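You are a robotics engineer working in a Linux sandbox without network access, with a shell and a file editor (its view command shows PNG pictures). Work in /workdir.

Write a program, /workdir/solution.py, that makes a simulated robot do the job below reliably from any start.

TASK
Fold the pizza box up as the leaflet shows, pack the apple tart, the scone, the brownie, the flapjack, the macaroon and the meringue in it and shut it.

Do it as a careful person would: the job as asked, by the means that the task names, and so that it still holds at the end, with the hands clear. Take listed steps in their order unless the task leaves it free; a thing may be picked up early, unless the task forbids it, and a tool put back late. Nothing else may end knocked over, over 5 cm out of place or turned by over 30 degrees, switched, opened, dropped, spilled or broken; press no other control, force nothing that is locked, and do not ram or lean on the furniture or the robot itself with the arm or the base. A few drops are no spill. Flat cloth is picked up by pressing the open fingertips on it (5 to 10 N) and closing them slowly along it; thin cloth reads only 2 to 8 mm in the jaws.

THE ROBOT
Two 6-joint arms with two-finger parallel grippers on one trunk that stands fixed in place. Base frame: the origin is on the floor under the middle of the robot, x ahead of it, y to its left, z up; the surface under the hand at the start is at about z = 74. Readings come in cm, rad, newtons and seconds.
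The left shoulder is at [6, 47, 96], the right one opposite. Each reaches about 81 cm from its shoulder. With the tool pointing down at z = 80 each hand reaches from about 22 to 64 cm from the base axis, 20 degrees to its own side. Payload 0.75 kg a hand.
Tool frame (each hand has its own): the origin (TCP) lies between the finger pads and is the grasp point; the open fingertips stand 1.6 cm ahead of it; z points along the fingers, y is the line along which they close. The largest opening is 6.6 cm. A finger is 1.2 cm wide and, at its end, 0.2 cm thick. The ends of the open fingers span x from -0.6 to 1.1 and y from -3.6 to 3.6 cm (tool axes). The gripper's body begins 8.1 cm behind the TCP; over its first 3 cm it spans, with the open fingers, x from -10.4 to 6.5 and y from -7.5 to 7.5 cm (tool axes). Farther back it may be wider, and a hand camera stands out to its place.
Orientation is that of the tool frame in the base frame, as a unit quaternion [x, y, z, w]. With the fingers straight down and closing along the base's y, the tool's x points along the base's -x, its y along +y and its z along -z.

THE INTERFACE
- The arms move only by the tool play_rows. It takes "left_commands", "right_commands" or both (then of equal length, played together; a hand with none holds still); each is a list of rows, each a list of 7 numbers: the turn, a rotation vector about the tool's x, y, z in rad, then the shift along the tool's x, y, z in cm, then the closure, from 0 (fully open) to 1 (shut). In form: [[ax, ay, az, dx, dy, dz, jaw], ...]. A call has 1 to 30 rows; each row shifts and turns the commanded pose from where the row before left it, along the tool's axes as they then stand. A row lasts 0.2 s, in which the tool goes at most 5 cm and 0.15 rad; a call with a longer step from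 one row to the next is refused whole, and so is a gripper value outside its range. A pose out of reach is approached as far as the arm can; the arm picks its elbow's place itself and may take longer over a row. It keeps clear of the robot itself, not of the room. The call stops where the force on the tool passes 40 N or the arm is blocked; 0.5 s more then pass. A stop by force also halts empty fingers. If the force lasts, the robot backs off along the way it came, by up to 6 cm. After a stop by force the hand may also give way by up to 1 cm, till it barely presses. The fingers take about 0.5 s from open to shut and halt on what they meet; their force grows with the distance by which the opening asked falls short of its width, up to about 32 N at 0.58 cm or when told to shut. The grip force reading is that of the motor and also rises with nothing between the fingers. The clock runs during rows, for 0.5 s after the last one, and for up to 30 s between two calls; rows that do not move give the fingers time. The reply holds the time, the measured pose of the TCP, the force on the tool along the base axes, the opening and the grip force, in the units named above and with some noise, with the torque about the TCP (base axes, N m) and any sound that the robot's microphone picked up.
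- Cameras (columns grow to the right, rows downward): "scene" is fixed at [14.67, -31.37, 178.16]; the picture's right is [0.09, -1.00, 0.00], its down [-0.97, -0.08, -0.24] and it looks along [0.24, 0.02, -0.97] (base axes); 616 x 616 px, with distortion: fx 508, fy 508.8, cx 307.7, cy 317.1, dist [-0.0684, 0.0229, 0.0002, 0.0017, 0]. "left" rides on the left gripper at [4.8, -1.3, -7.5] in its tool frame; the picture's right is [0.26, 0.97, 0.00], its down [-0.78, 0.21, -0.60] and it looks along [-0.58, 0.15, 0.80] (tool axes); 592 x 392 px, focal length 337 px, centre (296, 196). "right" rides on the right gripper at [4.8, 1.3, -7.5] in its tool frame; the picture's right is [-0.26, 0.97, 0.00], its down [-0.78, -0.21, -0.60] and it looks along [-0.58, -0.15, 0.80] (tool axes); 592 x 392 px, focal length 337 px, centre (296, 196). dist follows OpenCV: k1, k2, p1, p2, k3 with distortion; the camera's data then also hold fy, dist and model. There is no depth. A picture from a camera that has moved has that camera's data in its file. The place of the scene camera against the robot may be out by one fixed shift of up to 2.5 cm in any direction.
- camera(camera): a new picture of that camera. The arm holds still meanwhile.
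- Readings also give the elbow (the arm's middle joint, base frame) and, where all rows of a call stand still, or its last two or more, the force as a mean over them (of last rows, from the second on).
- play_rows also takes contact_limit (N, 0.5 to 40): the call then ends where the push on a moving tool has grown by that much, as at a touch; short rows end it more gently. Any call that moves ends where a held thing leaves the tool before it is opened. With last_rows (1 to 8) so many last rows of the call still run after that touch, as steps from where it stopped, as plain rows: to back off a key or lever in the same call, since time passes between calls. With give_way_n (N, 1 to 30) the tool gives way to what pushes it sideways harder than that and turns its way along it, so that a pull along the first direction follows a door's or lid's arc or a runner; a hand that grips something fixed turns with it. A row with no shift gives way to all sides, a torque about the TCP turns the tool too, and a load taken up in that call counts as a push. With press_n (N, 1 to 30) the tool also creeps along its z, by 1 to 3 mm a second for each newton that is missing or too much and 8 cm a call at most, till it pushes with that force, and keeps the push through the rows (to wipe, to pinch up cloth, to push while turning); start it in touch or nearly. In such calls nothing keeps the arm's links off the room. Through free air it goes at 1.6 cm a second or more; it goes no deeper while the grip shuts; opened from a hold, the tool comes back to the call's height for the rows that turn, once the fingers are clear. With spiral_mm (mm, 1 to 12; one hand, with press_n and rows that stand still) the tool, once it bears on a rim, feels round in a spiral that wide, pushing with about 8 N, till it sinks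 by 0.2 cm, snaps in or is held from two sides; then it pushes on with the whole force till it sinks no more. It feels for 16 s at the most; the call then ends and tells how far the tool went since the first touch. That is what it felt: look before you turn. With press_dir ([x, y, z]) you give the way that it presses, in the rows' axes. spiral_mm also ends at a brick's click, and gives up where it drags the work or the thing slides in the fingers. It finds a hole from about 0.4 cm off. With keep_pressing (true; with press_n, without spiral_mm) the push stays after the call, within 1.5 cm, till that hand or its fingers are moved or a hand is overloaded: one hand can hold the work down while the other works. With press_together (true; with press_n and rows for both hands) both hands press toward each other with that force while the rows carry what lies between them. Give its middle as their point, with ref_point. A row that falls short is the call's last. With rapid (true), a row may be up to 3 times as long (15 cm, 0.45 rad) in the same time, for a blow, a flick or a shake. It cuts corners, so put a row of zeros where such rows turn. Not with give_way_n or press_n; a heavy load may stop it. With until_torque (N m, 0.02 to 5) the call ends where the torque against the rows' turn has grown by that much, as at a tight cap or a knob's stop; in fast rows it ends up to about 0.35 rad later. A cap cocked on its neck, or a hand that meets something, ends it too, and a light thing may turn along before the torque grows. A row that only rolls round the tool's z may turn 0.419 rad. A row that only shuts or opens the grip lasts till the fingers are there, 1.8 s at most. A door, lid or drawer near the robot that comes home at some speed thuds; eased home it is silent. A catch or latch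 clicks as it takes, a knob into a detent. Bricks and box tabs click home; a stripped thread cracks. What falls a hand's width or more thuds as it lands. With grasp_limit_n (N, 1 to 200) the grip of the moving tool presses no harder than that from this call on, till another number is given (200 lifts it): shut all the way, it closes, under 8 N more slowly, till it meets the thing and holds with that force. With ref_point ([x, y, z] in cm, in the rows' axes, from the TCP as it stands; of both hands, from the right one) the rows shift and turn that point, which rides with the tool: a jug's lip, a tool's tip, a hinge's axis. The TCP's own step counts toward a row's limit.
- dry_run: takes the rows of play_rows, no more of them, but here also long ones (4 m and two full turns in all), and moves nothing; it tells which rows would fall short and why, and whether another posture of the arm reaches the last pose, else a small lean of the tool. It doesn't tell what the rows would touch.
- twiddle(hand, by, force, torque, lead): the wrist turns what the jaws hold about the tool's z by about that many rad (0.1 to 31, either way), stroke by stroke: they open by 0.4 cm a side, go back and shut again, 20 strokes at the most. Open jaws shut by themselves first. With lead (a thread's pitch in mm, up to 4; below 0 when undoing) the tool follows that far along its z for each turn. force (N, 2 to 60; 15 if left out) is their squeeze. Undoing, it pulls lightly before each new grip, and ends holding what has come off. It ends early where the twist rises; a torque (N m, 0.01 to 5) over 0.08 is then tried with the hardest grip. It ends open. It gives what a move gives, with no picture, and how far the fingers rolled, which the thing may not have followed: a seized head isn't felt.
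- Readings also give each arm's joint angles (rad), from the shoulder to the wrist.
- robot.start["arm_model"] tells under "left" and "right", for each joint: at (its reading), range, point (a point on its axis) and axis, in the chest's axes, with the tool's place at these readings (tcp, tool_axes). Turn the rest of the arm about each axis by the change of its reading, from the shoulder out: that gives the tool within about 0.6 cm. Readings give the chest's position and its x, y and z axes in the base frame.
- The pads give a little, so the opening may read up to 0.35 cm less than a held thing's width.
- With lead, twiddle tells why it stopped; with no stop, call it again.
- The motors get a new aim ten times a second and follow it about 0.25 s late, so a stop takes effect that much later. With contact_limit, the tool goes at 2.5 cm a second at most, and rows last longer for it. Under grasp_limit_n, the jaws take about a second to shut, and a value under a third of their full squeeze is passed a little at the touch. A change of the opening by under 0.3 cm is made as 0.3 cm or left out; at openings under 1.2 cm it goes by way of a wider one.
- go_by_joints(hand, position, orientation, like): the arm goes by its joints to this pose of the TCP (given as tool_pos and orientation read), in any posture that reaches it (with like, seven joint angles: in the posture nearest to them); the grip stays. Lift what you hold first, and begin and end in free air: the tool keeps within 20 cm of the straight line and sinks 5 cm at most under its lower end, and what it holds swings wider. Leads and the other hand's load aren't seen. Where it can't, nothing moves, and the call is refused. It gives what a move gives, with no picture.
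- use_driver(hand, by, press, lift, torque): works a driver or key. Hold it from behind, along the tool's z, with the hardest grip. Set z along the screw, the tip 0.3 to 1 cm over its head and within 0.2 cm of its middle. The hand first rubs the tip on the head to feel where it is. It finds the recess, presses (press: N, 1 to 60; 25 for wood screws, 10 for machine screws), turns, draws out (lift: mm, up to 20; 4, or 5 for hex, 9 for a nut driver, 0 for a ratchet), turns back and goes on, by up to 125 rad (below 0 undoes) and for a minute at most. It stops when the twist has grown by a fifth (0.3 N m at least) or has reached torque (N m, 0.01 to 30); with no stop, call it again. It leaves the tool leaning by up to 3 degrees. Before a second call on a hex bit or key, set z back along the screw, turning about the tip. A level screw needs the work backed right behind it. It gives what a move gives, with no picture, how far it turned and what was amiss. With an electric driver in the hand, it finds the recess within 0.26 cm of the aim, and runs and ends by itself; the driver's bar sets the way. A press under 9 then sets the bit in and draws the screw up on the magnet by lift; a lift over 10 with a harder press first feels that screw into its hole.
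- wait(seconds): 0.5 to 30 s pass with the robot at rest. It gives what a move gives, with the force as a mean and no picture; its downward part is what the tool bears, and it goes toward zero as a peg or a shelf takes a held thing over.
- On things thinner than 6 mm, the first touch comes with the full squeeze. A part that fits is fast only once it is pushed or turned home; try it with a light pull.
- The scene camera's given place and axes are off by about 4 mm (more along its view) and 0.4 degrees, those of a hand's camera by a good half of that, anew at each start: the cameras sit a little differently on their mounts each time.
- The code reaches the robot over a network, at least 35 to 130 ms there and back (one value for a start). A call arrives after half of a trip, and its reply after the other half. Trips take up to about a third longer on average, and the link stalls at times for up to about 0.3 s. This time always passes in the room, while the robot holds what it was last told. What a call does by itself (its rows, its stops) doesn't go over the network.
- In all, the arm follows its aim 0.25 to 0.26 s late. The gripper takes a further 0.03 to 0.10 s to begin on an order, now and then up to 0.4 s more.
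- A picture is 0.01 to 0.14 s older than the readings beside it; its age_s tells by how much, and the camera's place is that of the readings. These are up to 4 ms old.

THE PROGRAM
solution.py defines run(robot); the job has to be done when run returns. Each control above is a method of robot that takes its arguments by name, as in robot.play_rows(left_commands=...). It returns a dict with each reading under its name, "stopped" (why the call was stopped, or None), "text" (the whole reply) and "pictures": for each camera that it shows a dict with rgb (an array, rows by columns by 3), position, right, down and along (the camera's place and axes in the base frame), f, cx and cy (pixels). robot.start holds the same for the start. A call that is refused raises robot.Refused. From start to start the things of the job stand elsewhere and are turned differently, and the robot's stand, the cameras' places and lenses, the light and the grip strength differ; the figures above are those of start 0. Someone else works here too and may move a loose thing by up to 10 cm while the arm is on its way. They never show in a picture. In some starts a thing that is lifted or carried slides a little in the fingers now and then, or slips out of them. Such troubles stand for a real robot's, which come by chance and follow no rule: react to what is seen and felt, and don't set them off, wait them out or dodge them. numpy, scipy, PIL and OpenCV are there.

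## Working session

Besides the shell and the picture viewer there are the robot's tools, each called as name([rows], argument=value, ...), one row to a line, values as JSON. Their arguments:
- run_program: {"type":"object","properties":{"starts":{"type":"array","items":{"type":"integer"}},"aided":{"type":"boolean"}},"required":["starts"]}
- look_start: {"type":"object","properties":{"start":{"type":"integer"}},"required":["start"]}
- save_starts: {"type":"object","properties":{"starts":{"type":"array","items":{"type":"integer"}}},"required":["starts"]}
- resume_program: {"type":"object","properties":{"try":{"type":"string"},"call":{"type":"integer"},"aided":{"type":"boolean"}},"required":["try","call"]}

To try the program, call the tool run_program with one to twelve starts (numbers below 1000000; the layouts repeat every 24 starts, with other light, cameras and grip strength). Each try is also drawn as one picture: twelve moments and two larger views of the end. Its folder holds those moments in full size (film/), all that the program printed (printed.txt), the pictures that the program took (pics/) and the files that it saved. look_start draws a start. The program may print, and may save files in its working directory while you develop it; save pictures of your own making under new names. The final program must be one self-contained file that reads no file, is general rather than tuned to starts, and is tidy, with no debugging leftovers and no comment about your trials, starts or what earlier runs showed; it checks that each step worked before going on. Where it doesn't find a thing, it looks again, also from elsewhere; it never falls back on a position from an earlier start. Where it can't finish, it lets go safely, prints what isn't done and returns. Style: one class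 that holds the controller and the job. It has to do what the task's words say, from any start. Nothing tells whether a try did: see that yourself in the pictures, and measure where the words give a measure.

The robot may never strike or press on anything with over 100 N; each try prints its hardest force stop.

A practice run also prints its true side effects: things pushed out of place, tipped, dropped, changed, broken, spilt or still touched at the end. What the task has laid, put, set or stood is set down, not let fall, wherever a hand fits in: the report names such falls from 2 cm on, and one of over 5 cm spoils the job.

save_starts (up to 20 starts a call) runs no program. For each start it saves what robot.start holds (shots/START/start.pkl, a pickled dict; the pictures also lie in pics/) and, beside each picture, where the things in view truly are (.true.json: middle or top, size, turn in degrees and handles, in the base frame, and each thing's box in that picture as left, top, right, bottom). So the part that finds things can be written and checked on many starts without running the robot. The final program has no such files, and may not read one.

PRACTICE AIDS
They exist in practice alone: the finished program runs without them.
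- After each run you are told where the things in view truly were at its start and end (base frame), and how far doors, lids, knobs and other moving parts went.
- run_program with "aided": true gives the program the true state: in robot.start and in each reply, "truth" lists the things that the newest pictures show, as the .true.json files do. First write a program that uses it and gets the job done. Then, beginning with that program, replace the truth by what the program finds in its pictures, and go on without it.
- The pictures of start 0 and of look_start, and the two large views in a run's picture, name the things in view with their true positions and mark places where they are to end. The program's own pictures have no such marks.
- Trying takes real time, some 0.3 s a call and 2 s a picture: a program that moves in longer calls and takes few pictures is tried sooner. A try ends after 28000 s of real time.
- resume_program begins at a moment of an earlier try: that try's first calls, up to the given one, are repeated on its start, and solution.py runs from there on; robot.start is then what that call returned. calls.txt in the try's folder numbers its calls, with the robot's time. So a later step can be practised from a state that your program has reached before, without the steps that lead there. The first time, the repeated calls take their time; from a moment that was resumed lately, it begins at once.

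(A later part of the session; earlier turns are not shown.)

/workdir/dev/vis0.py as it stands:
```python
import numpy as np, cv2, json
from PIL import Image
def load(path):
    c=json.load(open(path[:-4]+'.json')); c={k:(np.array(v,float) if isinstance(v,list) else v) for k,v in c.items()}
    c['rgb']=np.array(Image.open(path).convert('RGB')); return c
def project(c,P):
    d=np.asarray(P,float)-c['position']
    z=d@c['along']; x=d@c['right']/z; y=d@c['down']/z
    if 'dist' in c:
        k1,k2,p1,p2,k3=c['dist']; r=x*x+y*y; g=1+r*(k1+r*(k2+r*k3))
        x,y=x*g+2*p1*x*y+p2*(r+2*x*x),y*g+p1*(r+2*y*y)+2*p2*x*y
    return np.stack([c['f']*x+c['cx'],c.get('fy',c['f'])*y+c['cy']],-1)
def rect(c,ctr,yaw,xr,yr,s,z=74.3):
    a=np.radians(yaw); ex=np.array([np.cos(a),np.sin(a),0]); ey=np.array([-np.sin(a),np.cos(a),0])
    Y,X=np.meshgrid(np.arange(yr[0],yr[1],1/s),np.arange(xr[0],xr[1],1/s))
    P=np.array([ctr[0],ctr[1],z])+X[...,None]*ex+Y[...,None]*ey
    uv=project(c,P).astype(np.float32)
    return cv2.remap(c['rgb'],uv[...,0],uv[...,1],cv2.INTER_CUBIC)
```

```bash
cd /workdir; cat tmp/v1.py; echo ------; cat dev/V.py; echo ------; cat dev/show.py; echo -----; cat dev/mock.py; ls runs | tail -30
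```

```text
exec(open('/workdir/dev/V.py').read())
rng=np.random.default_rng(0); rows=[]; t0=time.time()
for r in looks('091'):
    if 'fit' not in r or not r['free']: continue
    v=view_in(r); J.centre=r['box'][0]+vec(*rng.normal(0,.15,2),0); J.yaw=r['box'][1]+rng.normal(0,.3); J.angles=dict(r['before'][2])
    free={k:((18,108) if x==(45,108) and 'ear' not in k else x) for k,x in r['free'].items()}
    f=J.read_box(v,r['focus'],free)
    loc=turn(UP,-r['box'][1])@(r['focus']-r['box'][0]); err=(f.pose[1]+f.pose[0]@loc-r['focus'])[:2]
    bad=np.linalg.norm(err)>0.5 or f.quality<.55; txt=''
    for k in free:
        if k not in r['fresh']: continue
        tv=r['angles'][k]; g=f.angles[k]; o=r['fit'][1][k]
        if k=='inner wall': tv+=r['angles']['wall top']; g+=f.angles['wall top']; o+=r['fit'][1]['wall top']
        txt+=f' {k} {g:.0f}/{tv:.0f} (old {o:.0f})'; bad|=abs(g-tv)>7; rows.append((k,g-tv,o-tv))
    if bad: print(r['id'][9:],f'q {f.quality:.2f}',err,txt)
print(time.time()-t0)
for k in sorted({r[0] for r in rows}):
    a=np.array([r[1:] for r in rows if r[0]==k]); print(k,len(a),'bias',np.median(a,0),'p90',np.percentile(abs(a),90,axis=0))
------
import sys,glob,json; sys.path.insert(0,'/workdir/dev')
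exec(''.join(open(f).read() for f in sorted(glob.glob('/workdir/src/[a-z]_*.py'))))
from vis0 import load
from PIL import Image
np.set_printoptions(precision=2,suppress=True,linewidth=200)
J=PizzaBoxJob.__new__(PizzaBoxJob)
FLAT=dict.fromkeys(PANELS,0.0)
def box_truth(things):
    T={t['name']:t for t in things}; b=T['pizza box']; c=vec(*b['centre'][:2],TABLE); yaw=b['yaw']
    P={'right side':(9.65,0),'left side':(-9.65,0),'front wall':(0,-10.17),'back wall':(0,10.16)}
    if all(abs(t.get('now',0))<1 for t in things): P.update({'wall top':(0,-15.17),'inner wall':(0,-15.84),'right back ear':(12.22,9.82),'right front ear':(12.22,-9.82),'left back ear':(-12.22,9.82),'left front ear':(-12.22,-9.82)})
    pr=[(vec(*P[k],0),vec(*T['pizza box '+k]['pivot'][:2],TABLE)) for k in P if 'pizza box '+k in T]+[(vec(0,0,0),c)]
    if len(pr)>2:
        a=np.array([p[0] for p in pr]); w=np.array([p[1] for p in pr]); a0,w0=a.mean(0),w.mean(0); a=a-a0; w=w-w0
        yaw=math.degrees(math.atan2((a[:,0]*w[:,1]-a[:,1]*w[:,0]).sum(),(a[:,:2]*w[:,:2]).sum())); c=w0-turn(UP,yaw)@a0
    return c,yaw
def tips_of(view,hand):
    m=mirror(hand); C=np.column_stack([unit(vec(-0.26*m,0.97,0)),unit(vec(-0.78,-0.21*m,-0.6)),unit(vec(-0.58,-0.15*m,0.8))])
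    R=view.axes@np.linalg.inv(C); return view.place+R@(vec(0,0,TIP)-vec(4.8,1.3*m,-7.5))
def overlay(view,text='',s=1):
    im=np.clip(np.exp(view.colours)-6,0,255).astype(np.uint8); im=cv2.resize(im,None,fx=s,fy=s,interpolation=cv2.INTER_CUBIC)
    for p,n,t,c,m in zip(*J._debug[:5]):
        cv2.circle(im,tuple(np.round((p+.5)*s*16-8).astype(int).tolist()),20,(90,90,255) if not c else ((0,220,0) if t else (0,255,255)) if m else (255,0,0),-1,cv2.LINE_AA,4)
    for k,l in enumerate(text.split('\n')): cv2.putText(im,l,(4,im.shape[0]-6-14*k),0,0.42,(255,255,0),1)
    return im
def sheet(ims,cols,out='/workdir/tmp/m.png',s=1):
    h=max(i.shape[0] for i in ims); w=max(i.shape[1] for i in ims); M=np.zeros((h*-(-len(ims)//cols),w*cols,3),np.uint8)
    for k,i in enumerate(ims): M[k//cols*h:k//cols*h+i.shape[0],k%cols*w:k%cols*w+i.shape[1]]=i
    Image.fromarray(cv2.resize(M,None,fx=s,fy=s,interpolation=cv2.INTER_AREA)).save(out)
import pickle,time
def looks(run):
    out=[]
    for f in sorted(glob.glob(f'/workdir/runs/{run}*/looks.pkl')):
        with open(f,'rb') as h:
            k=0
            while True:
                try: r=pickle.load(h)
                except EOFError: break
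                k+=1; r['id']=f.split('/')[-2]+f'#{k}'; out.append(r)
    return out
def view_in(r): return View(np.log(cv2.imdecode(r['img'],1).astype(np.float32)+6),*r['cam'])
------
exec(open('/workdir/dev/V.py').read())
def wire(im,view,pose,angles,col):
    v=view.seen_from(*pose); which,_,pix,_,tab=J.outline(v,angles)
    for p in pix: cv2.circle(im,tuple(np.round(p*16).astype(int).tolist()),18,col,-1,cv2.LINE_AA,4)
def true_state(r):
    A={**r['before'][2],**{k:v for k,v in r['angles'].items() if k in r['fresh']}}
    return (turn(UP,r['box'][1]),r['box'][0]),A
if __name__=='__main__':
    R={r['id']:r for r in looks(sys.argv[1])}; ims=[]
    for a in sys.argv[2:]:
        s,n=a.split('#'); r=[v for k,v in R.items() if k.endswith(f'start{s}#{n}')][0]; v=view_in(r)
        im=np.clip(np.exp(v.colours)-6,0,255).astype(np.uint8)
        if 'box' in r: wire(im,v,*true_state(r),(0,255,0))
        if 'fit' in r: wire(im,v,r['fit'][0],r['fit'][1],(255,0,0))
        cv2.putText(im,a+(f" q{r['fit'][2]:.2f}" if 'fit' in r else ''),(4,im.shape[0]-6),0,0.5,(255,255,0),1); ims.append(im)
    sheet(ims,3)
-----
exec(open('/workdir/dev/V.py').read())
class Mock:
    class Refused(Exception): pass
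    def __init__(s):
        st=pickle.load(open('/workdir/shots/0/start.pkl','rb')); s.r=dict(st); s.start=st; s.t=0; s.worst=[]; s.tag=''; s.held={h:0 for h in HANDS}
        s.p={h:(vec(*st[h+'_tool_pos']),Rotation.from_quat(st[h+'_orientation']).as_matrix()) for h in HANDS}
        s.q={h:np.delete(vec(*st[h+'_joint angles']),2) for h in HANDS}
    def play_rows(s,**k):
        for h in HANDS:
            for row in k.get(h+'_commands',[]):
                p,R=s.p[h]; s.p[h]=p,R=p+R@vec(*row[3:6]),R@spin(row[:3]); s.t+=0.2
                q=inverse_kinematics(p,R,h,s.q[h]); 
                s.worst.append((joint_margin(q),None if q is None else abs(q[4]),s.tag,h,p,q)); s.q[h]=s.q[h] if q is None else q
                p2,R2=forward_kinematics(s.q[h]+gravity_sag(s.q[h]),h)
                s.r={**s.r,h+'_tool_pos':p2,h+'_orientation':Rotation.from_matrix(R2).as_quat(),h+'_joint angles':np.insert(s.q[h]+gravity_sag(s.q[h]),2,0),h+'_opening':max(OPEN*(1-row[6]),s.held[h])}
        s.t+=0.6; s.r={**s.r,'stopped':None,'text':'','time':s.t}; return s.r
    def wait(s,seconds): s.t+=seconds; return s.r
    def camera(s,camera): return s.start
class MJ(PizzaBoxJob):
    verbose=False
    def tell(s,tag='',hand='right'):
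        s.robot.tag=tag
        if s.verbose: print(tag,hand,np.round(s.on_box(s.fingertip(-1,hand)),1),np.round(s.on_box(s.fingertip(1,hand)),1),np.round(s.joints(hand),2))
FOLDED={**FLAT,**{k:90. for k in PANELS if k not in ('base','back wall','lid') and 'tab' not in k},'flap':70.}
085_start2
086_start2
087_start2
088_start2
089_start2
090_start25
090_start26
090_start31
090_start33
090_start34
090_start37
090_start38
090_start40
090_start43
090_start45
090_start46
090_start47
091_start48
091_start49
091_start50
091_start51
091_start52
091_start53
091_start54
091_start55
091_start56
091_start57
091_start58
091_start59
092_start53
```

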